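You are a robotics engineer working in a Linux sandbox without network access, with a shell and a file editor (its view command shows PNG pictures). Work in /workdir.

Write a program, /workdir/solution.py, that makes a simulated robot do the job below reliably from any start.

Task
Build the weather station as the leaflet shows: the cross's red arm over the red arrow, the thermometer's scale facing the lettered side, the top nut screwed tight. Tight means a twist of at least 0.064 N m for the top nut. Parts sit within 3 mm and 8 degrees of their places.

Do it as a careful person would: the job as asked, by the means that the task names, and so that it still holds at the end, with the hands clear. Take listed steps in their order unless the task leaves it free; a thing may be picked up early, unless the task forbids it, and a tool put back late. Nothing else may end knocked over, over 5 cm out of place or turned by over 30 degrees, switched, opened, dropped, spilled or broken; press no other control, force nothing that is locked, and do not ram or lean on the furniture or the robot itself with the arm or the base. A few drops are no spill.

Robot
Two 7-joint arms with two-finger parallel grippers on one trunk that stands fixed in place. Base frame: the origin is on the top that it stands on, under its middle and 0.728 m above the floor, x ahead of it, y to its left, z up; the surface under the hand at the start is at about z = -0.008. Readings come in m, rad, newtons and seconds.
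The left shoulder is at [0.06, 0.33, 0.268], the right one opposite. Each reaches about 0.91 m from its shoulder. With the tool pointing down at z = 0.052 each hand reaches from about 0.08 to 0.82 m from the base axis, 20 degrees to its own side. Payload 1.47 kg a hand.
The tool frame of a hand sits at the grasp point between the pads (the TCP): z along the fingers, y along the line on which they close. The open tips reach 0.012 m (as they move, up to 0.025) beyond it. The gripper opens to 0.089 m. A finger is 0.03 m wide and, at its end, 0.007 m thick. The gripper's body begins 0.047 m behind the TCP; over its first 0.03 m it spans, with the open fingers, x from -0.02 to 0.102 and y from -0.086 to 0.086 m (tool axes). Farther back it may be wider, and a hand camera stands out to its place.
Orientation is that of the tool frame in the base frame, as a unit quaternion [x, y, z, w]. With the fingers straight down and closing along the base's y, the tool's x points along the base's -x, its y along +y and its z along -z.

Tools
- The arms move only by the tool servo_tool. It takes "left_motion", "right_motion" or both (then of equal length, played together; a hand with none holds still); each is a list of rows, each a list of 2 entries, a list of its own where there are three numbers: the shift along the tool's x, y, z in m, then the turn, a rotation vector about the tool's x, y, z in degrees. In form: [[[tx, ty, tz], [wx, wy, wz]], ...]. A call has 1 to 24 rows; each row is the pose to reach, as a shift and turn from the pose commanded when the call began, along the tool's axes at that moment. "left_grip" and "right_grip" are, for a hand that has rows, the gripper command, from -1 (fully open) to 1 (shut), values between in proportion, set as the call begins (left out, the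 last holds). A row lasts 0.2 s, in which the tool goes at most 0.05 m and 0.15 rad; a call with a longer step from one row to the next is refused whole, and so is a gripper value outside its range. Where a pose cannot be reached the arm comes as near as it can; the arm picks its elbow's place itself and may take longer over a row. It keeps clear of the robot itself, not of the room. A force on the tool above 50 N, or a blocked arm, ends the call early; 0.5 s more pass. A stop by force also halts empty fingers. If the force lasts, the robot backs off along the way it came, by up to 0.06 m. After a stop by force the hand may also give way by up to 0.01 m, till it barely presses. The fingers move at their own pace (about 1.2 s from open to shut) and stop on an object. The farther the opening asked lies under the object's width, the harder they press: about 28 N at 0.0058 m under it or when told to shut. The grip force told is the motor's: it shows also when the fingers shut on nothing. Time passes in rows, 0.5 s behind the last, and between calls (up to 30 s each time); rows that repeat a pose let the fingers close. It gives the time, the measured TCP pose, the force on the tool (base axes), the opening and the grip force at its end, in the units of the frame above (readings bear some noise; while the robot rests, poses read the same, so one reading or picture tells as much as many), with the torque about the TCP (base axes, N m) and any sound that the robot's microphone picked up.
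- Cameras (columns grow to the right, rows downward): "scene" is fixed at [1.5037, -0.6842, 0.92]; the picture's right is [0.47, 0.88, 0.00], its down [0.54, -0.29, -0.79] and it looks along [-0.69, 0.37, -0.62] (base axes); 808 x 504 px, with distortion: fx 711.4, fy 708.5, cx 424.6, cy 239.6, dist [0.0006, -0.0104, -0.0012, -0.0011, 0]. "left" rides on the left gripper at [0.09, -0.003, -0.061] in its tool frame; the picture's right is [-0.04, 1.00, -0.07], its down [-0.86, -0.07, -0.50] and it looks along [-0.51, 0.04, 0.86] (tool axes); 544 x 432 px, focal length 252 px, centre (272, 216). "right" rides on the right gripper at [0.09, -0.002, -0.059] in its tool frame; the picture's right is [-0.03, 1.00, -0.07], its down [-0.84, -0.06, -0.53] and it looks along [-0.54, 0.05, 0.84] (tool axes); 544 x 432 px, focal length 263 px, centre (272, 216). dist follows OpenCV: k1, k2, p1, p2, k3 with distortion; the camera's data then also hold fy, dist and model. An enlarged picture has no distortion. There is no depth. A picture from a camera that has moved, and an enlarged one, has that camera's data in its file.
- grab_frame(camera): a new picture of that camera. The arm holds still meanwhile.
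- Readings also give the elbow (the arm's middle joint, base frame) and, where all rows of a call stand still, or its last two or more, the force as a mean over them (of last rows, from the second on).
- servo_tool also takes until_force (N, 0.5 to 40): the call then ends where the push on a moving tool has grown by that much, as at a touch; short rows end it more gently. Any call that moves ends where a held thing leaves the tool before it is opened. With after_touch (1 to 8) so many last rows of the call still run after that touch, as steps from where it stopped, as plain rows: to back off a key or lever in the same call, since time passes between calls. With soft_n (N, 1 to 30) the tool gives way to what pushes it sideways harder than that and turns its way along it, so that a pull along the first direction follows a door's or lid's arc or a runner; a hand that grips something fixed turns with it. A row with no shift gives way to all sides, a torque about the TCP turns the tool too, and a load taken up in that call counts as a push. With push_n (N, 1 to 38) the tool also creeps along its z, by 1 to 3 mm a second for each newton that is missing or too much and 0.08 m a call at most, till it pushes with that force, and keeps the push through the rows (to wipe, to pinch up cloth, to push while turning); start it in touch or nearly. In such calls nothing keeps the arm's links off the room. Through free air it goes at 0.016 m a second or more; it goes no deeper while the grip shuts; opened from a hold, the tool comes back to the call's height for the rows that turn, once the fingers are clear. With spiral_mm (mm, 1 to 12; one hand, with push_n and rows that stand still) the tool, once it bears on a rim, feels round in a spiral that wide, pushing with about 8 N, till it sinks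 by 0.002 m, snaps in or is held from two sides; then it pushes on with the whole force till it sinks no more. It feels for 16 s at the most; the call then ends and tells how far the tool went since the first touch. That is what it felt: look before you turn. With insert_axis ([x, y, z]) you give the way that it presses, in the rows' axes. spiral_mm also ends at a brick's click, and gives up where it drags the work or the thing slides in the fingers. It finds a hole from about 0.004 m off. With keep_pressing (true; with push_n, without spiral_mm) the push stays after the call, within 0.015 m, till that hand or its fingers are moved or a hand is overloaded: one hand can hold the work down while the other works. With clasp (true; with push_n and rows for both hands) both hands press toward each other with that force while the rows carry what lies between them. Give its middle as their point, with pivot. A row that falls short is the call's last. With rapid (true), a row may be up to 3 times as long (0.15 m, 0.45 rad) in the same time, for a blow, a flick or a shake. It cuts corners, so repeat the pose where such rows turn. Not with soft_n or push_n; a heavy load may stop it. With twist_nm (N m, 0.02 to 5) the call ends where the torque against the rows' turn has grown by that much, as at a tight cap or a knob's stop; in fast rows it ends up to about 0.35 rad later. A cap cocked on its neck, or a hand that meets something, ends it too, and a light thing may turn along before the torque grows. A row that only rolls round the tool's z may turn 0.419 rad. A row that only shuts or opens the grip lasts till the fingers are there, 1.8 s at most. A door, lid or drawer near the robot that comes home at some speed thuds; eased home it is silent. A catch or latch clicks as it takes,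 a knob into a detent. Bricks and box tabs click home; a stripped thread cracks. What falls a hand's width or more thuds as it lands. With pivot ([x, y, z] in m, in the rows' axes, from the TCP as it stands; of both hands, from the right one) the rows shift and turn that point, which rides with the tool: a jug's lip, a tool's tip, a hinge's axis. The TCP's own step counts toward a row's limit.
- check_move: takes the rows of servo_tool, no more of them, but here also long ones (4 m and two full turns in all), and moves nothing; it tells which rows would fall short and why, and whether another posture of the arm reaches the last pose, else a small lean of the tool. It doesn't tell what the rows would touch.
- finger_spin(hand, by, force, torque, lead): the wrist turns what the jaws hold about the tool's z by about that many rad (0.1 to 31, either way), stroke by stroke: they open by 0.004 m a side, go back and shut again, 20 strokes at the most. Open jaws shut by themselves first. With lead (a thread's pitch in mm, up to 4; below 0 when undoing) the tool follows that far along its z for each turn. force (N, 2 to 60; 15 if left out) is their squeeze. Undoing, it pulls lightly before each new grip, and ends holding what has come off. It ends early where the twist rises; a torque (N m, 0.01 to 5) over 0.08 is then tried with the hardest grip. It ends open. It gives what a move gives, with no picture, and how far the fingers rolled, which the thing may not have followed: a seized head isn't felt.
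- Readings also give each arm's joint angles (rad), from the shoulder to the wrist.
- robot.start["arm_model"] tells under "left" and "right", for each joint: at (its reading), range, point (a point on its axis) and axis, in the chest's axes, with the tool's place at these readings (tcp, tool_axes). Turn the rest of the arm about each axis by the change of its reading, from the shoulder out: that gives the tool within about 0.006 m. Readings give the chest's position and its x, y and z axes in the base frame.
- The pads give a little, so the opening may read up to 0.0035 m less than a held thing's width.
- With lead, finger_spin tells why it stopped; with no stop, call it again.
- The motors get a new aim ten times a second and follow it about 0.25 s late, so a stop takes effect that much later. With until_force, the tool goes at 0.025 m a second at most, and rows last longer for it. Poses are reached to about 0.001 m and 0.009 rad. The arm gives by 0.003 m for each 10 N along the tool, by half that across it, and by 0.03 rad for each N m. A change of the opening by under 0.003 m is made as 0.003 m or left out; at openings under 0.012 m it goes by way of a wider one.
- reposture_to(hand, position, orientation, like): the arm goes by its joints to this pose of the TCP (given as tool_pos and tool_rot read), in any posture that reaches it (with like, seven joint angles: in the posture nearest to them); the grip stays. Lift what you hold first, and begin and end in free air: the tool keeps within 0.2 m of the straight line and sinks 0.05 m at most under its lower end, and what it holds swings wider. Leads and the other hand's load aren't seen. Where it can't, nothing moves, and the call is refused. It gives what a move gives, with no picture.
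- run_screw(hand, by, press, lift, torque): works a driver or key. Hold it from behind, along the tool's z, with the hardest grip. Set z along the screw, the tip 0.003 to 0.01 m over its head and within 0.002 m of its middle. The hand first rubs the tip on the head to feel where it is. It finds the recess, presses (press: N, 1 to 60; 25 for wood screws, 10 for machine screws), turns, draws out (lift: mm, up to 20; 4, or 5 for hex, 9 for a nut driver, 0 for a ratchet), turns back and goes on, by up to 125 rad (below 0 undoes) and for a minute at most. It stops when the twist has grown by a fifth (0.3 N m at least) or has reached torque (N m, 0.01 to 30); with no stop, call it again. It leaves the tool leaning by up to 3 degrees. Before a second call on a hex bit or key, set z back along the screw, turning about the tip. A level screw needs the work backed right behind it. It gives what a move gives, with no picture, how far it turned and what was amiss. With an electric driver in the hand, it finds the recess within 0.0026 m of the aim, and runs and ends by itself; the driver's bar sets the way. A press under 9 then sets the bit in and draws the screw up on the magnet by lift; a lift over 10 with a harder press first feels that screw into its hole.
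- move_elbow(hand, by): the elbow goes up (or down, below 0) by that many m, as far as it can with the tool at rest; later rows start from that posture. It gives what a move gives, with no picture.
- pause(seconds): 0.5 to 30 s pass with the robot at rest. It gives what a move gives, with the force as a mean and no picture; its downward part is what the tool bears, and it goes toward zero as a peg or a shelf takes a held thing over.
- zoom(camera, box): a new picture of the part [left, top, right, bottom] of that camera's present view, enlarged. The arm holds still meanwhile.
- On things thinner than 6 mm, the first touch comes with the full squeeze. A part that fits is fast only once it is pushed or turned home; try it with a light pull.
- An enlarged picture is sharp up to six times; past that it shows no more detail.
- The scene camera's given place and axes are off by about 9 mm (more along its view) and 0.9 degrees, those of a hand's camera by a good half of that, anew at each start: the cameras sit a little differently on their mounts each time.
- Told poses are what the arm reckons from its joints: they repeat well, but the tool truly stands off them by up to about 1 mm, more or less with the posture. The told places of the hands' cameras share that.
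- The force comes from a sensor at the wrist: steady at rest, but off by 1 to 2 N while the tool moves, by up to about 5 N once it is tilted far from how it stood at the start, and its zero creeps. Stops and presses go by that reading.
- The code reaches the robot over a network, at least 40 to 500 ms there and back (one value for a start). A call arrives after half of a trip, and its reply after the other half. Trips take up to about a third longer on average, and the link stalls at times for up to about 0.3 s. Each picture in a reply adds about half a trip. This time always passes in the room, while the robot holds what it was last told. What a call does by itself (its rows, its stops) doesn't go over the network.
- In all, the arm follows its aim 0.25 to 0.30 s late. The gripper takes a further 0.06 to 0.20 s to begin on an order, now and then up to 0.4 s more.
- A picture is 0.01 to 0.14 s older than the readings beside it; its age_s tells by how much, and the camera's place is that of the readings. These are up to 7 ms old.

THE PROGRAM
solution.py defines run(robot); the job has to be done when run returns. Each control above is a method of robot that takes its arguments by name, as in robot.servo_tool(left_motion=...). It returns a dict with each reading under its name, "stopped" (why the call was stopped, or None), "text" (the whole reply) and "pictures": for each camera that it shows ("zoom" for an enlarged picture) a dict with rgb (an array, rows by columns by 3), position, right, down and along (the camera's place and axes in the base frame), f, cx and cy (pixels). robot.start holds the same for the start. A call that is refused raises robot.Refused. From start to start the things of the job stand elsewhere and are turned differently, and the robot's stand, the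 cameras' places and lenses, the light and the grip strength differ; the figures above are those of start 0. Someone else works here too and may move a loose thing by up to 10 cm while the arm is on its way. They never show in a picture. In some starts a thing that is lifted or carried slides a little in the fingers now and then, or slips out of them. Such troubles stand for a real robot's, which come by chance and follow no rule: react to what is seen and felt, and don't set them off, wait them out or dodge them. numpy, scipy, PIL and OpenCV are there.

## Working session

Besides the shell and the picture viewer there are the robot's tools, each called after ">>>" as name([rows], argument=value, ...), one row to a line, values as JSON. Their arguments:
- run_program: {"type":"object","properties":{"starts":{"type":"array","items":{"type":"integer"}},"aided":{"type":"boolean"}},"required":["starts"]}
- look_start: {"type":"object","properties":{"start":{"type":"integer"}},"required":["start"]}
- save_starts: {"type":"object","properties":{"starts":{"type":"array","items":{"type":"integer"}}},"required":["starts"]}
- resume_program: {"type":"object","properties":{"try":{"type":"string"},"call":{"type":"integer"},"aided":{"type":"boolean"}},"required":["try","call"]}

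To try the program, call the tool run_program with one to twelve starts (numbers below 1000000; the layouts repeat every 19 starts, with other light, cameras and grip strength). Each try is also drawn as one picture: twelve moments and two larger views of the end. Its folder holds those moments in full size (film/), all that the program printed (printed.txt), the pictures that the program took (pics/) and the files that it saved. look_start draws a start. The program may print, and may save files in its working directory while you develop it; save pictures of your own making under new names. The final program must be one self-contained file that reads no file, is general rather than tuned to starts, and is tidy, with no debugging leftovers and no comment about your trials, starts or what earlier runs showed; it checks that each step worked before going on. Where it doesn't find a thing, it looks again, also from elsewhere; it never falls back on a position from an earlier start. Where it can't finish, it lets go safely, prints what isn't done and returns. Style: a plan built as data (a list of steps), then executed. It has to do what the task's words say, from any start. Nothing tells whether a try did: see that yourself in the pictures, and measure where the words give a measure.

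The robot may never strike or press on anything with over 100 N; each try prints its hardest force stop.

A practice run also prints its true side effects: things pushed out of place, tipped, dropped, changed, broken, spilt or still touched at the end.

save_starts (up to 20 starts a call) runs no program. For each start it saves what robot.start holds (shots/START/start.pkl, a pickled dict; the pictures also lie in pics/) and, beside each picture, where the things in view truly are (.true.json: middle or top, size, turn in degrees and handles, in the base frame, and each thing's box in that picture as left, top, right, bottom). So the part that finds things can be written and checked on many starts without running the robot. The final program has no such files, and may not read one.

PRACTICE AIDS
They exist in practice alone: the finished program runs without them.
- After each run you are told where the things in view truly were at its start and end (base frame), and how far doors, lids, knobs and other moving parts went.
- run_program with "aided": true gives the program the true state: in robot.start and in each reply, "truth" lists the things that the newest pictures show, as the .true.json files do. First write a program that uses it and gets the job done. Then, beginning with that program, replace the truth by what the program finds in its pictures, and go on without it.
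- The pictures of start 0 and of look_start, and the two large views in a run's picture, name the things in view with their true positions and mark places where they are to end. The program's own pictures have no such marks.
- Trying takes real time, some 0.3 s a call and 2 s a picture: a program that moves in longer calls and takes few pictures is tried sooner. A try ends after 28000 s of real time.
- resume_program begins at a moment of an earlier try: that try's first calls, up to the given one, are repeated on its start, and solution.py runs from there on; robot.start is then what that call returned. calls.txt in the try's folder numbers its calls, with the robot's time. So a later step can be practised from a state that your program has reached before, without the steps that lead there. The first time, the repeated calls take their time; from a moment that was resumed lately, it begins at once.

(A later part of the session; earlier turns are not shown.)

```bash
cd /workdir && ls && wc -l src/*.py
```

```text
__pycache__
dev
pics
runs
shots
solution.py
src
src_bak_0104
start0
ws.py
    14 src/00_head.py
   101 src/10_geometry.py
   169 src/20_shapes.py
   279 src/30_vision.py
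   297 src/40_arm.py
   197 src/50_plan.py
   382 src/60_site.py
   201 src/70_eyes.py
   425 src/80_builder.py
  2065 total
```

```bash
cd /workdir && cat solution.py && cat dev/wrapper.py && cat dev/exp7.py && ls runs | tail -12
```

```text
import sys; sys.path.insert(0,'/workdir/dev')
import rec, exp7
def run(robot):
    B=['tube','funnel','thermometer']; A=['mast','cross','lower spacer','vane','upper spacer','rotor','nut']
    only=A if abs(robot.start['left_tool_pos'][0]*1e4)%2<1 else B
    try: only=A if exp7.start()%2 else B
    except Exception: pass
    rec.run(robot,patch=exp7.make({p:'drop' for p in only},only))
import sys; sys.path.insert(0,'/workdir/dev')
import rec
def run(robot): rec.run(robot)
"""practice: put parts into awkward poses first, then let the program recover.  todo: {part: 'drop' | [leans...]}"""
import sys; sys.path.insert(0,'/workdir/dev')
import rec, numpy as np, os
from dataclasses import replace
def make(todo,only=None):
  def patch(ws,S):
    if only: ws.PLAN[:]=[s for s in ws.PLAN if s.part in only]
    ws.ATTEMPTS=8
    o=ws.Builder.persist; Z=ws.Z
    def spoil(b,st):
        th=b.things[st.part]; how=todo[st.part]; rng=np.random.default_rng(int(abs(th.pose[0,3])*1e6))
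        if how=='drop':
            t=b.site.plan_relay(th); b.grasp(th,t); arm=t.arm; b.lift(arm)
            for k in range(20):
                p=ws.apply_one(b.site.base,(rng.choice([-1,1])*rng.uniform(.1,.25),rng.uniform(-.06,.06),rng.uniform(.13,.2)+.08*(st.part=='mast')))
                pol=arm.to_polar(ws.shift(p)@ws.DOWNWARD); pol[3]=rng.uniform(-60,60); pol[4:]=rng.choice([-1,1])*rng.uniform(20,45),rng.uniform(-25,10)
                if arm.postures(arm.from_polar(pol)[None])[1][0]>1 and b.site.route(arm,arm.from_polar(pol)) is not None and b.site.room(arm,arm.from_polar(pol)[None],.088,b.site.obstacles(arm,th))[1][0]>.035: break
            b.travel(arm,arm.from_polar(pol)); b.let_go(arm).lose(); b.link.call('pause',seconds=2)
        else:
            for L in how:
                b.locate(st); kind=th.kind; th.kind=replace(kind,leans=(L,))
                try:
                    t=b.site.plan_relay(th)
                    if not t:
                        b.site.daring=1; t=b.site.plan_relay(th)
                    if not t: print('CANNOT SPOIL',L); break
                    b.grasp(th,t); b.lift(t.arm); pr=b.site.plan_relay; b.site.plan_relay=lambda th:ws.Transfer(0,0,0,0,rng.uniform(0,9))
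                    try: b.set_down(t.arm)
                    finally: del b.site.plan_relay
                finally: th.kind=kind
                if th.pose is not None: th.lose()
    def persist(b,task,*a):
        if a and a[0].part in todo:
            try: b.site.daring=0; spoil(b,a[0])
            except ws.Trouble as e: print('SPOIL FAILED',e); b.recover()
            print('SPOILT',a[0].part)
        return o(b,task,*a)
    ws.Builder.persist=persist
  return patch
def start(): return int(os.getcwd().split('start')[-1])
020_start97
020_start98
020_start99
021_start100
022_start101
022_start110
022_start112
022_start97
023_start2
023_start3
024_start3
024_start5
```

```bash
cd /workdir && cat src/00_head.py src/10_geometry.py src/20_shapes.py
```

```text
"""Builds the weather station of the leaflet with two arms, a scene camera and two hand cameras."""

import itertools
from dataclasses import dataclass, field, replace
from functools import cached_property, lru_cache

import cv2
import numpy as np
from numpy.linalg import inv, norm
from scipy.ndimage import gaussian_filter1d, maximum_filter
from scipy.spatial import ConvexHull
from scipy.spatial.distance import cdist
from scipy.spatial.transform import Rotation

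# ---------------------------------------------------------------------------
# Frames. A pose is a 4 x 4 matrix; most helpers also take stacks of them.
# ---------------------------------------------------------------------------

MM = 0.001
X, Y, Z = np.eye(3)


def shift(offset):
    offset = np.asarray(offset, float)
    pose = np.tile(np.eye(4), offset.shape[:-1] + (1, 1))
    pose[..., :3, 3] = offset
    return pose


def twist(rotvec):
    rotvec = np.asarray(rotvec, float)
    pose = np.tile(np.eye(4), rotvec.shape[:-1] + (1, 1))
    matrix = Rotation.from_rotvec(rotvec.reshape(-1, 3)).as_matrix()
    pose[..., :3, :3] = matrix.reshape(rotvec.shape[:-1] + (3, 3))
    return pose


def turn(axis, degrees):
    return twist(np.multiply.outer(np.radians(degrees), axis))


def about(point, rotation):
    """The rotation taken about a point instead of the origin."""
    return shift(point) @ rotation @ shift(-point)


def wobbles(degrees):
    """The 27 turns by plus, minus or none of so many degrees about each axis."""
    return twist(np.radians(list(itertools.product((0, -degrees, degrees), repeat=3))))


def nudge(vector):
    """The pose of a shift (first three numbers) and a rotation vector (last three)."""
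    return shift(vector[:3]) @ twist(vector[3:6])


def origin(pose):
    return pose[..., :3, 3]


def axes_of(pose):
    return pose[..., :3, :3]


def apply(pose, points):
    return np.asarray(points) @ np.swapaxes(pose[..., :3, :3], -1, -2) + origin(pose)[..., None, :]


def apply_one(pose, point):
    return pose[..., :3, :3] @ np.asarray(point, float) + origin(pose)


def lowest_point(pose, points):
    return (pose[..., 2, :3] @ points.T).min(-1) + pose[..., 2, 3]


def rotvec_of(pose):
    return Rotation.from_matrix(pose[..., :3, :3]).as_rotvec()


def heading(vector):
    return np.degrees(np.arctan2(vector[..., 1], vector[..., 0]))


def lean(pose):
    """Degrees between the pose's z and the vertical."""
    return np.degrees(np.arccos(np.clip(pose[..., 2, 2], -1, 1)))


def tilt(tool):
    """Degrees between the tool's z and straight down."""
    return 180 - lean(tool)


def levelled(pose, point=(0, 0, 0), leans=(0,)):
    """The pose turned about one of its points until it has the nearest of the leans."""
    angle = min(np.abs(leans) - lean(pose), key=abs)
    return about(apply_one(pose, point), turn(unit(np.cross(Z, pose[:3, 2])), angle)) @ pose


def wrap(degrees, period=360):
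    return (degrees + period / 2) % period - period / 2


def unit(vectors):
    return vectors / np.maximum(norm(vectors, axis=-1, keepdims=True), 1e-12)


def blend(first, second, share):
    """The pose that lies this share of the way from the first to the second."""
    between = inv(first) @ second
    return first @ shift(np.multiply.outer(share, origin(between))) \
        @ twist(np.multiply.outer(share, rotvec_of(between)))


# ---------------------------------------------------------------------------
# Shapes: unions of convex solids, with the edges and colours that a camera sees.
# The builders take millimetres; a finished shape is in metres.
# ---------------------------------------------------------------------------

CURVE, CREASE, LINE = range(3)


def block(*ranges):
    """Every combination of one number from each range; with three pairs, the corners of a box."""
    return np.array(list(itertools.product(*ranges)), float)


def circle(radius, z, x=0, y=0, sides=32):
    angle = np.arange(sides) * 2 * np.pi / sides
    return np.column_stack([x + radius * np.cos(angle), y + radius * np.sin(angle), z + 0 * angle])


def lathe(*profile, x=0, y=0, sides=32):
    """A round solid from its (radius, z) pairs."""
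    return np.vstack([circle(radius, z, x, y, sides) for radius, z in profile])


def fin(outline, thickness):
    """A flat solid from its (x, z) outline."""
    return np.array([(x, side * thickness / 2, z) for x, z in outline for side in (-1, 1)])


def rectangle(xs, ys, z):
    return np.array([(xs[i], ys[j], z) for i, j in ((0, 0), (1, 0), (1, 1), (0, 1))], float)


class Shape:
    def __init__(self, solids=(), marks=(), rings=(), clear=False):
        """solids: (colour, corners). marks: (outline, normal, colour or None), flat on a face.
        rings: dark lines printed round z. A clear shape hides no part of itself."""
        self.solids, self.marks, self.rings, self.clear = list(solids), list(marks), list(rings), clear
        self.corners = np.vstack([corners for _, corners in self.solids]) * MM
        self.middle = (self.corners.min(0) + self.corners.max(0)) / 2
        self.radius = norm(self.corners - self.middle, axis=1).max()
        hulls = [ConvexHull(corners * MM) for _, corners in self.solids]
        planes = [np.unique(hull.equations.round(6), axis=0) for hull in hulls]
        self.planes = np.vstack(planes)
        self.first_plane = np.cumsum([0] + [len(p) for p in planes[:-1]])
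        self._sample_edges(hulls)
        self._sample_skin(hulls)
        self.typical = 0.87 if any(self.colour) else 0.79   # the agreement that a fair picture of it reaches

    def __add__(self, other):
        return Shape(self.solids + other.solids, self.marks + other.marks, self.rings + other.rings)

    def _sample_edges(self, hulls):
        segments = []
        for hull in hulls:
            for face, others in enumerate(hull.neighbors):
                for corner, other in enumerate(others):
                    normals = hull.equations[[face, other], :3]
                    if other > face and normals[0] @ normals[1] < 0.9999:
                        ends = hull.points[np.delete(hull.simplices[face], corner)]
                        segments.append((*ends, *normals, CREASE if normals[0] @ normals[1] < 0.6 else CURVE))
        for line, normal, _ in self.marks:
            segments += [(a, b, normal, normal, CREASE) for a, b in zip(line * MM, np.roll(line, -1, 0) * MM)]
        for ring in self.rings:
            for a, b in zip(ring * MM, np.roll(ring, -1, 0) * MM):
                outward = unit((a + b) * (1, 1, 0))
                segments.append((a, b, outward, outward, LINE))
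        rows = []
        for a, b, left, right, kind in segments:
            count = max(1, round(norm(b - a) / max(2 * MM, self.radius / 25)))
            rows += [(a + (b - a) * (i + 0.5) / count, unit(b - a), left, right, kind) for i in range(count)]
        self.edge, self.along, self.left, self.right, self.kind = map(np.array, zip(*rows))

    def _sample_skin(self, hulls):
        faces = [(hull.points[corners], plane[:3], colour) for hull, (colour, _) in zip(hulls, self.solids)
                 for corners, plane in zip(hull.simplices, hull.equations)]
        faces += [(line[[0, i, i + 1]] * MM + normal * 1e-5, normal, colour)
                  for line, normal, colour in self.marks if colour for i in range(1, len(line) - 1)]
        triangles, normals, colours = map(np.array, zip(*faces))
        areas = norm(np.cross(triangles[:, 1] - triangles[:, 0], triangles[:, 2] - triangles[:, 0]), axis=1) / 2
        for colour in np.unique(colours):
            areas[colours == colour] *= max(1, 0.06 * areas.sum() / areas[colours == colour].sum())

        def scatter(count):
            chosen = np.searchsorted(np.cumsum(areas) / areas.sum(), (np.arange(count) + 0.5) / count)
            shares = np.random.default_rng(0).dirichlet((1, 1, 1), count)
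            return np.einsum("nk,nkd->nd", shares, triangles[chosen]), normals[chosen], colours[chosen]

        self.skin, self.normal, self.colour = scatter(500)
        for line, normal, colour in self.marks:
            offsets = self.skin[:, None] - line * MM
            sides = np.sign(np.cross(np.roll(line, -1, 0) - line, offsets) @ normal)
            if colour:
                self.colour[(abs(sides.sum(1)) == len(line)) & (abs(offsets[:, 0] @ normal) < 1e-4)] = colour
        cloud = np.vstack([self.corners, self.edge, scatter(4000)[0]])
        self.cloud = cloud[np.unique(np.round(cloud / max(4 * MM, self.radius / 20)), axis=0, return_index=True)[1]]

    def hides(self, pose, eye, points, swell=-0.3 * MM):
        """Which of the points lie inside or behind this shape, seen from the eye."""
        hidden = np.zeros(len(points), bool)
        back = inv(pose)
        eye, points = apply_one(back, eye), apply(back, points)
        near = norm(np.cross(unit(points - eye), self.middle - eye), axis=1) < self.radius + 2 * MM
        if near.any():
            at_point = points[near] @ self.planes[:, :3].T + self.planes[:, 3] - swell
            at_eye = self.planes[:, :3] @ eye + self.planes[:, 3] - swell
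            crossing = at_point / (at_point - at_eye + 1e-15)
            enter = np.where(at_point > 0, np.where(at_eye < 0, crossing, 2), 0)
            leave = np.where((at_point <= 0) & (at_eye > 0), crossing, 1)
            hidden[near] = (np.maximum.reduceat(enter, self.first_plane, 1)
                            < np.minimum.reduceat(leave, self.first_plane, 1)).any(1)
        return hidden


def bored(radius, height):
    """The two mouths of the bore that takes the mast's rod."""
    return [(circle(radius, height, sides=16), Z, None), (circle(radius, 0, sides=16), -Z, None)]


def cross_shape():
    arm = [block((13, 43), (-3, 3), (0, 5)), lathe((10.1, 0), (10.1, 4.4), x=51.3, sides=16)]
    solids = [("white", block((-13, 13), (-13, 13), (0, 16)))]
    solids += [("red" if angle == 90 else "white", apply(turn(Z, angle), piece))
               for angle in (0, 90, 180, 270) for piece in arm]
    return Shape(solids, [(rectangle((-6.5, 6.5), (-6.5, 6.5), z), side, None) for z, side in ((16, Z), (0, -Z))])


def rotor_shape():
    dome = lathe(*[(14 * np.cos(a), 14 * np.sin(a)) for a in np.radians((0, 22, 45, 68, 88))], sides=16)
    arm = [block((11, 40), (-2, 2), (9.7, 14.8)), apply(shift((53, 2, 13.8)) @ turn(X, 90), dome)]
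    solids = [lathe((12, 0), (12, 16))] + [apply(turn(Z, angle), piece) for angle in (0, 120, 240) for piece in arm]
    return Shape([("yellow", solid) for solid in solids], bored(4.5, 16))


def leaflet_shape():
    face = shift((0, -96, 3)) @ turn(X, 60)
    picture = apply(face, rectangle((47, 194), (24, 71), 0))
    return Shape([("", apply(face, block((-210, 210), (0, 303), (-3, 0))))], [(picture, face[:3, 2], "green")])


BASE = Shape([("green", block((-140, 140), (-45, 45), (-28, 0)))],
             [(circle(20.65, 0, x=-105), Z, None),
              (rectangle((-6.55, 6.55), (-6.55, 6.55), 0), Z, None),
              (rectangle((89.4, 120.6), (-4.55, 4.55), 0), Z, None),
              (np.array([(-10, 20.3, 0), (10, 20.3, 0), (0, 42.3, 0)]), Z, "red")])
BOARD = Shape([("", block((-400, 400), (-180, 140), (-37, -28)))])
LEAFLET = leaflet_shape()
MAST = Shape([("", block((-5.8, 5.8), (-5.8, 5.8), (0, 75.4))), ("", lathe((11.9, 58.4), (11.9, 59.3), (11.2, 60))),
              ("", lathe((4, 76), (4, 148), (3.15, 150), sides=24))], [(circle(11.2, 60), Z, None)])
MAST_HOLDER = Shape([("amber", block((-25, 25), (-25, 25), (-4, 15.5)))])
CROSS = cross_shape()
SPACER = Shape([("black", lathe((9, 0), (9, 16)))], bored(4.5, 16))
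VANE = Shape([("red", lathe((12, 0), (12, 16))),
              ("red", block((-47, 47), (-2.3, 2.3), (5.5, 10))),
              ("red", fin(((-66, 0), (-66, 26), (-42, 12), (-42, 0)), 4.6)),
              ("red", fin(((44, 0), (44, 14), (67, 7)), 4.6))], bored(4.5, 16))
ROTOR = rotor_shape()
NUT = Shape([("blue", lathe((13.05, 0), (13.05, 14.7), (11.9, 16), sides=12))],
            [(circle(11.9, 16, sides=12), Z, None), (circle(13.05, 14.7, sides=12), Z, None),
             (circle(4, 0, sides=16), -Z, None)])
TUBE = Shape([("", lathe((20, 0), (20, 75)))], [(circle(17, 75), Z, None)],
             [circle(20.1, z) for z in range(26, 67, 8)], clear=True)
FUNNEL = Shape([("blue", lathe((18, 9.5), (27.4, 21), (27.4, 31))), ("blue", lathe((16.4, 0), (16.4, 10)))],
               [(circle(25.4, 31), Z, None)])
THERMOMETER = Shape([("orange", block((-15, 15), (-4, 4), (0, 90)))],
                    [(apply(turn(X, 90), rectangle((-15, 15), (0, 90), 4)), -Y, "white"),
                     (apply(turn(X, 90), circle(4, 4, y=25.5, sides=8)), -Y, "red")])
THERMOMETER_HOLDER = Shape([("amber", block((-30, 30), (-18, 18), (-4, 13)))])
```

```bash
cd /workdir && cat src/40_arm.py src/50_plan.py
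```

```text
# ---------------------------------------------------------------------------
# The arms: gripper geometry, kinematics and moves.
# ---------------------------------------------------------------------------

FULL_OPENING = 0.0888
AMPLE = 0.04
DOWNWARD = turn(X, 180)
WORK_SWIVEL, REST_SWIVEL = -0.25, -0.55


class Trouble(Exception):
    """Something did not work out; the step can be tried again."""


def tip_reach(opening):
    """How far the finger tips stand beyond the TCP."""
    return np.sqrt(0.055 ** 2 - (opening / 2 - 0.009) ** 2) - 0.030


def gripper_boxes(opening):
    """The gripper's half with y >= 0, as boxes of (x, y, z) ranges in the tool frame."""
    half, tip = opening / 2 / MM, tip_reach(opening) / MM
    return MM * np.array([
        [(-16, 16), (half, half + 7), (tip - 42, tip)],
        [(-8, 8), (half + 7, half + 12), (tip - 42, tip - 8)],
        [(-15, 15), (half, half + 20), (tip - 55, tip - 42)],
        [(-15, 15), (min(half, 20), min(half + 48, 86)), (-80, tip - 55)],
        [(-20, 28), (0, 50), (-80, -47)],
        [(-37, 37), (0, 50), (-160, -80)],
        [(-56, -30), (0, 16), (-120, -80)],
        [(28, 110), (0, 14), (-100, -63)]])


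def mirrored(boxes):
    """The corners of each box, and those of its mirror image in y."""
    return [block(*box) * (1, side, 1) for box in boxes for side in (-1, 1)]


@lru_cache(maxsize=None)
def gripper_shape(opening):
    """The gripper as far as it can stand in a camera's way."""
    return Shape([("", corners / MM) for corners in mirrored(gripper_boxes(opening)[:6])])


@dataclass
class Balls:
    """The links of an arm as far as they stand in a camera's way."""
    balls: np.ndarray

    def hides(self, pose, eye, points, swell):
        rays, centres = points - eye, apply(pose, self.balls[:, :3]) - eye
        share = np.clip(rays @ centres.T / (rays ** 2).sum(1, keepdims=True), 0, 1)
        return (norm(share[..., None] * rays[:, None] - centres, axis=2) < self.balls[:, 3] + swell).any(1)


def box_gaps(tools, boxes, balls):
    """For each tool pose, the least distance from its boxes, mirrored in y, to the balls (x, y, z, radius)."""
    low, high = boxes[..., 0].min(0) - AMPLE, boxes[..., 1].max(0) + AMPLE
    middles, halves = boxes.mean(2), np.ptp(boxes, axis=2) / 2
    bounds = apply(tools, block((low[0], high[0]), (-high[1], high[1]), (low[2], high[2]))).reshape(-1, 3)
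    balls = balls[((balls[:, :3] + balls[:, 3:] > bounds.min(0)) & (balls[:, :3] - balls[:, 3:] < bounds.max(0))).all(1)]
    centres, radii = balls[:, :3].T.copy(), balls[:, 3]
    gaps = np.full(len(tools), AMPLE)
    for i, tool in enumerate(tools):
        points = tool[:3, :3].T @ (centres - origin(tool)[:, None])
        points[1] = abs(points[1])
        near = ((points + radii > low[:, None]) & (points - radii < high[:, None])).all(0)
        if near.any():
            outside = abs(points[:, None, near] - middles.T[..., None]) - halves.T[..., None]
            distance = np.sqrt((np.maximum(outside, 0) ** 2).sum(0)) + np.minimum(outside.max(0), 0)
            gaps[i] = min(AMPLE, (distance.min(0) - radii[near]).min())
    return gaps


def ball_gaps(links, balls):
    """For each set of link balls, the least distance to the other balls."""
    tall = balls[balls[:, 2] + balls[:, 3] > links[..., 2].min() - 0.11]
    tall = tall[np.unique(np.round(tall / 0.015), axis=0, return_index=True)[1]]
    gaps = cdist(links.reshape(-1, 4)[:, :3], tall[:, :3]) - tall[:, 3]
    return (gaps.min(1).reshape(links.shape[:-1]) - links[..., 3]).min(-1)


def as_balls(points, radius=0.0):
    return np.column_stack([points, np.full(len(points), radius)])


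class Link:
    """The robot's controls, with its newest readings."""

    def __init__(self, robot):
        self.robot, self.readings = robot, dict(robot.start)

    def call(self, control, **arguments):
        try:
            reply = getattr(self.robot, control)(**arguments)
        except self.robot.Refused as refusal:
            raise Trouble(f"{control} was refused: {refusal}") from refusal
        self.readings.update(reply)
        return reply


class Arm:
    def __init__(self, link, side):
        self.link, self.side = link, side
        start = link.readings
        model, chest = start["arm_model"][side], shift(start["chest position"])
        chest[:3, :3] = np.transpose(start["chest axes"])
        self.at, self.limits = np.array(model["at"]), np.array(model["range"])
        self.pivots, self.axes = apply(chest, model["point"]), unit(np.array(model["axis"]) @ chest[:3, :3].T)
        self.model_tool = chest @ shift(model["tcp"])
        self.model_tool[:3, :3] = chest[:3, :3] @ np.transpose(model["tool_axes"])
        self.shoulder = self.pivots[0]
        self.roll_sense = -np.sign(self.axes[6] @ self.model_tool[:3, 2])
        self.rest = self.from_polar((28 * np.sign(self.shoulder[1]), 0.29, 0.42, 0, 0, 0))
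        self.column = np.array([(*self.shoulder[:2], z, radius) for z, radius in (
            (0, 0.068), (0.05, 0.052), (0.09, 0.052), (0.13, 0.052), (0.17, 0.056), (0.22, 0.07), (0.268, 0.085))])
        self.at_rest = np.vstack([self.column + (0, 0, 0, 0.03), self.link_balls(self.postures(self.rest[None], REST_SWIVEL)[0])[0],
                                  as_balls(apply(self.rest, [(0.02, 0, -0.07)]), 0.115)])
        self.camera = Camera(side, start["pictures"][side])
        self.mount = inv(self.tool) @ View.of(self.camera.picture, self.camera).told
        self.board = None
        self.lag = np.eye(4)
        self.load, self.grip, self.held = None, None, None
        self.offers = 0     # how often the load has been offered to its socket with this hold

    @property
    def tool(self):
        pose = shift(self.link.readings[f"{self.side}_tool_pos"])
        pose[:3, :3] = Rotation.from_quat(self.link.readings[f"{self.side}_tool_rot"]).as_matrix()
        return pose

    @property
    def opening(self):
        return self.link.readings[f"{self.side}_grip_width"]

    @property
    def joints(self):
        return np.array(self.link.readings[f"{self.side}_joint angles"])

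    def reluctance(self, point):
        """A cost for working at a point with this arm rather than with the other."""
        return 8 * ((point - self.shoulder)[:2] ** 2).sum() + 0.5 * (self.board is None)

    def chain(self, joints):
        """For a stack of joint angles: the tool poses, and each joint's pivot and axis."""
        pose = np.eye(4)
        pivots, axes = [], []
        for pivot, axis, angle in zip(self.pivots, self.axes, (joints - self.at).T):
            pose = pose @ shift(pivot) @ twist(np.multiply.outer(angle, axis)) @ shift(-pivot)
            pivots.append(apply_one(pose, pivot))
            axes.append(pose[:, :3, :3] @ axis)
        return pose @ self.model_tool, np.stack(pivots, 1), np.stack(axes, 1)

    def nearer(self, joints, tools, free):
        """The joint angles after the least change of the free ones toward the tool poses, and the miss before it."""
        reached, pivots, axes = self.chain(joints)
        error = np.hstack([origin(tools) - origin(reached), 0.3 * rotvec_of(tools @ inv(reached))])
        slopes = np.concatenate([np.cross(axes, origin(reached)[:, None] - pivots), 0.3 * axes], 2) * free[:, None]
        step = np.linalg.solve(slopes @ slopes.swapaxes(1, 2) + 1e-4 * np.eye(7), slopes @ error[..., None])[..., 0]
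        return joints + step / np.maximum(1, abs(step).max(1, keepdims=True) / 0.5), norm(error, axis=1)

    def postures(self, tools, swivel=WORK_SWIVEL):
        """Elbow-up joint angles for a stack of tool poses, with the third joint at the swivel, and their ease:
        how far they are from stretch and joint limits, where 0 is at a limit and 1 is fit for work."""
        polar = self.to_polar(tools)
        joints = np.tile([0, 0.2, 0, 1.6, 0, 1.2, 0], (len(tools), 1))
        joints[:, 0] = np.radians(polar[:, 0]) * np.sign(self.axes[0, 2]) - swivel
        joints[:, 2] = swivel
        joints[:, 6] = np.radians(polar[:, 3]) * self.roll_sense
        for _ in range(12):
            joints, miss = self.nearer(joints, tools, np.arange(7) != 2)
        ease = np.min([(0.645 - norm(self.chain(joints)[1][:, 5] - self.shoulder, axis=1)) / 0.012,
                       self.leeway(joints) / 0.25,
                       (1.6 - abs(joints[:, 4])) / 0.3,
                       (joints[:, 5] + 0.25) / 0.25], axis=0)
        return joints, np.where(miss < 0.002, ease, -1)

    def leeway(self, joints):
        return np.minimum(joints - self.limits[:, 0], self.limits[:, 1] - joints).min(-1)

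    def drift(self, joints, tools):
        """The joint angles that the arm picks by itself through the tool poses, from each of a stack of postures."""
        track = []
        for tool in tools:
            for _ in range(2):
                joints = self.nearer(joints, tool, np.ones(7))[0]
            track.append(joints)
        return np.stack(track, 1)

    def housing(self, joints):
        """The ball round the housing that stands out sideways from the shoulder."""
        outward = self.chain(joints)[2][:, 1] * np.sign(self.axes[0, 2])
        return as_balls(self.shoulder + 0.075 * outward, 0.058)[:, None]

    def link_balls(self, joints):
        """Balls (x, y, z, radius) that fill the cranked upper arm, the forearm and the wrist."""
        tools, pivots, _ = self.chain(joints)
        crank = self.housing(joints)[:, 0, :3] - self.shoulder
        upper_arm, forearm = unit(pivots[:, 2] - self.shoulder), unit(pivots[:, 5] - pivots[:, 3])
        knots = [self.shoulder + 1.2 * crank + 0.03 * upper_arm, self.shoulder + crank + 0.1 * upper_arm,
                 self.shoulder + 0.2 * upper_arm, pivots[:, 2], pivots[:, 3], pivots[:, 3] + 0.14 * forearm,
                 pivots[:, 5], apply_one(tools, (0, 0, -0.247)), apply_one(tools, (0, 0, -0.16))]
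        counts, radii = (2, 3, 2, 1, 3, 4, 2, 3), (0.058, 0.058, 0.055, 0.06, 0.06, 0.05, 0.05, 0.042)
        return np.stack([as_balls(a + share * (b - a), radius)
                         for a, b, count, radius in zip(knots, knots[1:], counts, radii)
                         for share in np.arange(1, count + 1) / count], 1)

    def to_polar(self, tools):
        """Tool poses as bearing and distance from the shoulder, height, roll and two tilts (degrees, m)."""
        offset = origin(tools) - self.shoulder
        bearing = heading(offset)
        local = turn(Z, -bearing) @ tools
        tilts = unit(np.cross(-Z, local[..., :3, 2])) * tilt(local)[..., None]
        roll = heading((twist(-np.radians(tilts)) @ local)[..., :3, 0])
        return np.stack([bearing, norm(offset[..., :2], axis=-1), origin(tools)[..., 2], roll,
                         tilts[..., 0], tilts[..., 1]], -1)

    def from_polar(self, polar):
        bearing, distance, height, roll, *tilts = np.moveaxis(np.asarray(polar, float), -1, 0)
        level = 0 * height
        return (shift(self.shoulder * (1, 1, 0)) @ turn(Z, bearing) @ shift(np.stack([distance, level, height], -1))
                @ twist(np.radians(np.stack([*tilts, level], -1))) @ turn(Z, roll) @ DOWNWARD)

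    def swing(self, goal, height, distance):
        """Poses round the shoulder from the tool's own to the goal, crossing at this height and distance."""
        start, end = self.to_polar(self.tool), self.to_polar(goal)
        start[3] += 360 * np.round((np.degrees(self.joints[6]) * self.roll_sense - start[3]) / 360)
        corners = np.array([start, start, end, end])
        corners[1:3, 1] = np.clip(corners[1:3, 1], 0.22, distance)
        corners[1:3, 2] = np.maximum(corners[1:3, 2], height)
        dense = self.from_polar(np.concatenate([np.linspace(a, b, 200) for a, b in zip(corners, corners[1:])]))
        steps = inv(dense[:-1]) @ dense[1:]
        rows = np.cumsum(np.maximum(norm(origin(steps), axis=1) / 0.03, norm(rotvec_of(steps), axis=1) / 0.11))
        return dense[1 + np.searchsorted(rows, np.linspace(0, rows[-1], int(rows[-1]) + 2)[1:] - 1e-9)]

    def servo(self, poses, opening=None, **options):
        """Takes the tool through the poses, one for each row. Gives the reason for a stop, or None.
        Rows count from the pose last commanded, which the tool misses by a small lag."""
        steps = inv(self.tool @ self.lag) @ np.asarray(poses)
        rows = [[origin(step).tolist(), np.degrees(rotvec_of(step)).tolist()] for step in steps]
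        options[f"{self.side}_motion"] = rows
        if opening is not None:
            options[f"{self.side}_grip"] = float(np.clip(1 - 2 * opening / FULL_OPENING, -1, 1))
        stopped = self.link.call("servo_tool", **options)["stopped"]
        trust = 0 if stopped else 0.8 * ramp(norm(origin(steps[-1])), 0.1, 0)
        self.lag = blend(np.eye(4), inv(self.tool) @ poses[-1], trust)
        return stopped

    def reposture(self, tool, swivel):
        self.link.call("reposture_to", hand=self.side, position=origin(tool).tolist(),
                       orientation=Rotation.from_matrix(tool[:3, :3]).as_quat().tolist(),
                       like=self.postures(tool[None], swivel)[0][0].tolist())

    def swivel_to(self, swivel):
        """Swings the elbow round, in steps so small that the tool stays where it is."""
        tool, now = self.tool, self.joints[2]
        for angle in np.linspace(now, swivel, 1 + int(np.ceil(abs(swivel - now) / 0.35)))[1:]:
            self.reposture(tool, angle)

    def follow(self, poses):
        """Moves through free air, and comes to rest at the last pose."""
        for part in np.array_split(poses, -(-len(poses) // 20)):
            stopped = self.servo([*part, part[-1], part[-1]])
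            if stopped or norm(origin(self.tool) - origin(part[-1])) > 8 * MM:
                raise Trouble(f"the {self.side} arm did not get through: {stopped}")

    def line(self, goal, stride):
        """Poses from the one last commanded straight to the goal, a stride apart at most."""
        start = self.tool @ self.lag
        between = inv(start) @ goal
        count = int(max(norm(origin(between)) / stride, norm(rotvec_of(between)) / 0.1)) + 1
        return blend(start, goal, np.arange(1, count + 1) / count)

    def glide(self, goal, stride=0.02):
        self.follow(self.line(goal, stride))

    def feel(self, goal, force, stride=1.5 * MM):
        """Goes straight for the goal until something pushes back. Tells whether it was stopped."""
        poses = self.line(goal, stride)
        return any(self.servo(part, until_force=force) for part in np.array_split(poses, -(-len(poses) // 24)))

    def approach(self, goal):
        """Goes gently to a goal among things, where nothing should be in the way."""
        if self.feel(goal, 5, 4 * MM) or norm(origin(self.tool) - origin(goal)) > 4 * MM:
            raise Trouble(f"the {self.side} hand was held up")

    def set_opening(self, opening):
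        self.servo([self.tool @ self.lag], opening)

    def holds(self, grip):
        return abs(self.opening - grip.opening(-1)) < 3 * MM and self.link.readings[f"{self.side}_gripper_force"] > 4

    def check_load(self):
        if not self.holds(self.grip):
            raise Trouble(f"the {self.load.name} has left the fingers")


# ---------------------------------------------------------------------------
# The kit and the plan. Lengths are in millimetres and angles in degrees here.
# ---------------------------------------------------------------------------

ANY_WAY = tuple(range(0, 360, 15))
SQUARE = (0, 90, 180, 270)
FROM_ABOVE, ALL_ROUND = range(-60, 61, 10), range(-180, 180, 10)
STEEPEST = 65


def tilt_cost(tools, steepest=STEEPEST):
    return np.where(tilt(tools) < steepest, 0.075 * tilt(tools), np.inf)


@dataclass(frozen=True)
class Grip:
    point: tuple                    # the point of the thing that lies between the pads
    width: float
    depth: float                    # how far the finger tips reach past that point
    headings: tuple = ANY_WAY       # the directions that the tool's x may have on the thing
    offsets: tuple = (0, -8, 8)     # where the point may lie along the pads
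    tilts: range = FROM_ABOVE       # how the tool may be turned about the line on which it closes
    banks: tuple = (0,)             # how the pads may stand aslant to the thing's faces
    squeeze: float = 8              # how far under the width the jaws are told to go
    rolls: bool = False             # the thing can turn about its axis as the pads close
    spare: bool = False             # it serves only to bring the thing within reach or to set it upright

    @property
    def pinch(self):
        return np.multiply(self.point, MM)

    def opening(self, wider):
        return min((self.width + wider) * MM, FULL_OPENING)

    @lru_cache(maxsize=None)
    def grasps(self, shape):
        """Tool poses in the shape's frame, and what each costs for being aslant or off centre."""
        direction, pitch, bank, offset = block(self.headings, self.tilts, self.banks, self.offsets).T
        back = self.depth * MM - tip_reach(self.opening(0))
        tools = (shift(self.pinch) @ turn(Z, direction) @ turn(Y, pitch) @ turn(X, bank) @ DOWNWARD
                 @ shift(np.outer(offset * MM, X) + back * Z))
        costs = 0.1 * abs(bank) + 0.2 * abs(offset)
        boxes = gripper_boxes(self.opening(4 + max(self.banks) % 90 / 2))
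        fits = box_gaps(tools, boxes, as_balls(shape.cloud)) > MM
        return tools[fits], costs[fits]


def spare_grip(*figures, **options):
    return Grip(*figures, tilts=ALL_ROUND, spare=True, **options)


def endwise_grip(length):
    return Grip((0, 0, length / 2), length, 3, offsets=(0,), tilts=range(1), banks=(90,), spare=True)


@dataclass(frozen=True)
class Spot:
    """The patch that gives a thing away in a picture."""
    colour: str
    point: tuple
    radius: float
    rivals: int = 12                # how many patches of that look may have to be tried


@dataclass(frozen=True, eq=False)
class Kind:
    shape: Shape
    spot: Spot = None
    grips: list = ()                # the first is the best
    period: int = 360               # the turn after which it looks the same; 0 if it is round
    rests: tuple = (0,)             # the turns about its x in which it can lie
    leans: tuple = (0,)             # the leans at which it may be let go on the ground
    play: float = 0.3               # how far it may lean where it stands
    holder: Shape = None            # the block that it comes in
    off_board: tuple = (-200, 80)   # how far outside the work board it is likely to be, at the least and the most

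    @cached_property
    def packed(self):
        """The kind as it comes, in its holder."""
        if self.holder is None:
            return self
        return replace(self, shape=self.shape + self.holder, spot=Spot("amber", (0, 0, 10), 24), rests=(0,))

    def attitudes(self, rest, step):
        """All the ways to be turned in one of its rests, so many degrees apart."""
        return turn(Z, np.arange(0, (self.period or 1) if rest % 180 == 0 else 360, step)) @ turn(X, rest)

    def stances(self, grip, grasps):
        """For each grasp, the most upright pose in which to let go over a spot of level ground, and its cost."""
        angles = np.outer(self.leans, (-1, 1)).reshape(-1, 1)
        axes = unit(np.cross(Z, grasps[:, :3, 2] + 0.001 * grasps[:, :3, 0]))
        poses = turn(axes, angles[:, 0]) @ shift(-self.shape.middle)
        hand = np.vstack(mirrored(gripper_boxes(grip.opening(0))))
        lowest = lowest_point(poses, self.shape.corners)
        fall = np.maximum(lowest - lowest_point(poses @ grasps, hand) + 2.5 * MM, 0)
        falls_free = (fall < 12 * MM) & ((angles == 0) | (apply_one(poses, grip.pinch)[..., 2] > -5 * MM))
        costs = np.where(falls_free, 0.2 * abs(angles) + 0.4 * fall / MM + tilt_cost(poses @ grasps), np.inf)
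        best = costs.argmin(0), np.arange(len(grasps))
        return shift(np.outer((fall - lowest)[best], Z)) @ poses[best], costs[best]


@dataclass(frozen=True)
class Step:
    part: str
    onto: str                       # the thing that takes the part; the figures are in its frame
    seat: tuple                     # where the part's foot ends
    ledges: dict                    # the heights at which its foot may catch on the way in, and its play there
    turns: tuple = ANY_WAY          # how the part may be turned against the base
    slides: bool = False            # it may be let go short of its seat, and slides home
    screwed: bool = False

    @property
    def way(self):
        """The metres from the first ledge to the seat."""
        return (max(self.ledges) - self.seat[2]) * MM

    @property
    def free_way(self):
        """The metres above the seat from which nothing can hold the part up."""
        return (min(self.ledges) - self.seat[2] - 4.5) * MM

    def play(self, height):
        """The metres of play at the ledge that lies nearest to so many metres above the seat."""
        return self.ledges[min(self.ledges, key=lambda ledge: abs(ledge - self.seat[2] - height / MM))] * MM


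FIXTURES = {
    "base": Kind(BASE, Spot("green", (0, 0, 0), 50, 30)),
    "board": Kind(BOARD),
    "leaflet": Kind(LEAFLET, Spot("green", (120, -72, 44), 35), off_board=(0, 220)),
}

ANYWHERE = (0, -5, 5, -10, 10)
FLAT = (0, 30, 50, 65, 180)
CUPS = [spare_grip(tuple(apply_one(turn(Z, angle), (53, -5, 14))), 14, 6, (angle, angle + 180))
        for angle in (0, 120, 240)]
DISCS = [spare_grip(tuple(apply_one(turn(Z, angle), (51.3, 0, 2.5))), 20.2, 4, (angle, angle + 180))
         for angle in SQUARE]
FINS = [spare_grip((x, 0, z), 5, 4, (0, 180), (0,), banks=(-20, 0, 20)) for x, z in ((48, 11), (-56, 15), (-56, 5))]
SPACERS = Kind(SPACER, Spot("black", (0, 0, 8), 9),
               [Grip((0, 0, 12), 18, 5), spare_grip((0, 0, 9), 18, 3, offsets=ANYWHERE), endwise_grip(16)],
               period=0, rests=(0, 90), leans=(0, 20, 90))

# Large things come first, so that they are known when small ones of their colour are sought.
PARTS = {
    "thermometer": Kind(THERMOMETER, Spot("orange", (0, 0, 45), 20),
                        [Grip((0, 0, 79), 8, 11, (0, 180)), Grip((0, 0, 70), 30, 1, (90, 270), (0, -13, 13), ALL_ROUND),
                         Grip((0, 0, 70), 8, 1, (0, 180), (0, -8, 8), ALL_ROUND)],
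                        rests=(0, 90, -90), leans=(0, 90), play=1.5, holder=THERMOMETER_HOLDER),
    "mast": Kind(MAST, Spot("striped", (0, 0, 60), 18, 60),
                 [Grip((0, 0, 130), 8, 25, rolls=True), Grip((0, 0, 100), 8, 4, ANY_WAY, ANYWHERE, ALL_ROUND, rolls=True)],
                 period=90, rests=(0, 95), leans=(0, 95), play=1.5, holder=MAST_HOLDER),
    "funnel": Kind(FUNNEL, Spot("blue", (0, 0, 22), 25),
                   [Grip((0, 0, 26), 54.8, 7, tilts=ALL_ROUND, squeeze=6), spare_grip((0, 0, 3), 32.8, 3)],
                   period=0, rests=(0, 58, 180), leans=(0, 20, 58, 95, 180)),
    "rotor": Kind(ROTOR, Spot("yellow", (0, 0, 12), 12),
                  [Grip((0, 0, 12), 24, 6, tuple(range(0, 360, 60)), (-12, -9, -6, 6, 9, 12), rolls=True), *CUPS],
                  period=120, rests=(0, 180), leans=FLAT),
    "vane": Kind(VANE, Spot("red", (0, 0, 10), 12),
                 [Grip((0, 0, 11), 24, 5, (-15, 0, 15, 165, 180, 195), rolls=True), *FINS,
                  spare_grip((0, 0, 15.5), 24, 3, (90, 270), (-13, 13))],
                 rests=(0, 90, -90, 180), leans=FLAT),
    "cross": Kind(CROSS, Spot("red", (0, 48, 4), 9), [Grip((0, 0, 13), 26, 4, SQUARE, (0, -6, 6)), *DISCS],
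                  rests=(0, 180), leans=FLAT),
    "tube": Kind(TUBE, Spot("striped", (0, 0, 42), 20),
                 [Grip((0, 0, 63), 40, 13, squeeze=6), *[spare_grip((0, 0, z), 40, 6, squeeze=6) for z in (15, 55)],
                  endwise_grip(75)],
                 period=0, rests=(0, 90, 180), leans=(0, 90, 180)),
    "nut": Kind(NUT, Spot("blue", (0, 0, 10), 13),
                [Grip((0, 0, 10), 25.5, 5, offsets=(0,)), spare_grip((0, 0, 8), 25.5, 3, offsets=ANYWHERE),
                 endwise_grip(16)],
                period=30, rests=(0, 90, 180), leans=(0, 20, 90, 180)),
    "lower spacer": SPACERS,
    "upper spacer": SPACERS,
}

ROD = {150: 1.2, 142.5: 0.5}

# The base's y points along the red arrow. So does the cross's red arm, and the thermometer's scale is on its -y.
# The cross is set a trifle against the way in which the nut will drag it.
PLAN = [
    Step("mast", "base", (0, 0, -18), {0: 0.7}, SQUARE),
    Step("cross", "mast", (0, 0, 60), {150: 2.5, 76: 0.7}, (1.5,), slides=True),
    Step("lower spacer", "mast", (0, 0, 76), ROD, slides=True),
    Step("vane", "mast", (0, 0, 92), ROD, slides=True),
    Step("upper spacer", "mast", (0, 0, 108), ROD, slides=True),
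    Step("rotor", "mast", (0, 0, 124), ROD, slides=True),
    Step("nut", "mast", (0, 0, 142), {150: 1}, screwed=True),
    Step("tube", "base", (-105, 0, -18), {0: 0.6}),
    Step("funnel", "tube", (0, 0, 65), {75: 0.6}),
    Step("thermometer", "base", (105, 0, -18), {0: 0.55}, (0,)),
]

NUT_TORQUE = 0.1    # N m
THREAD_PITCH = 1.25
```

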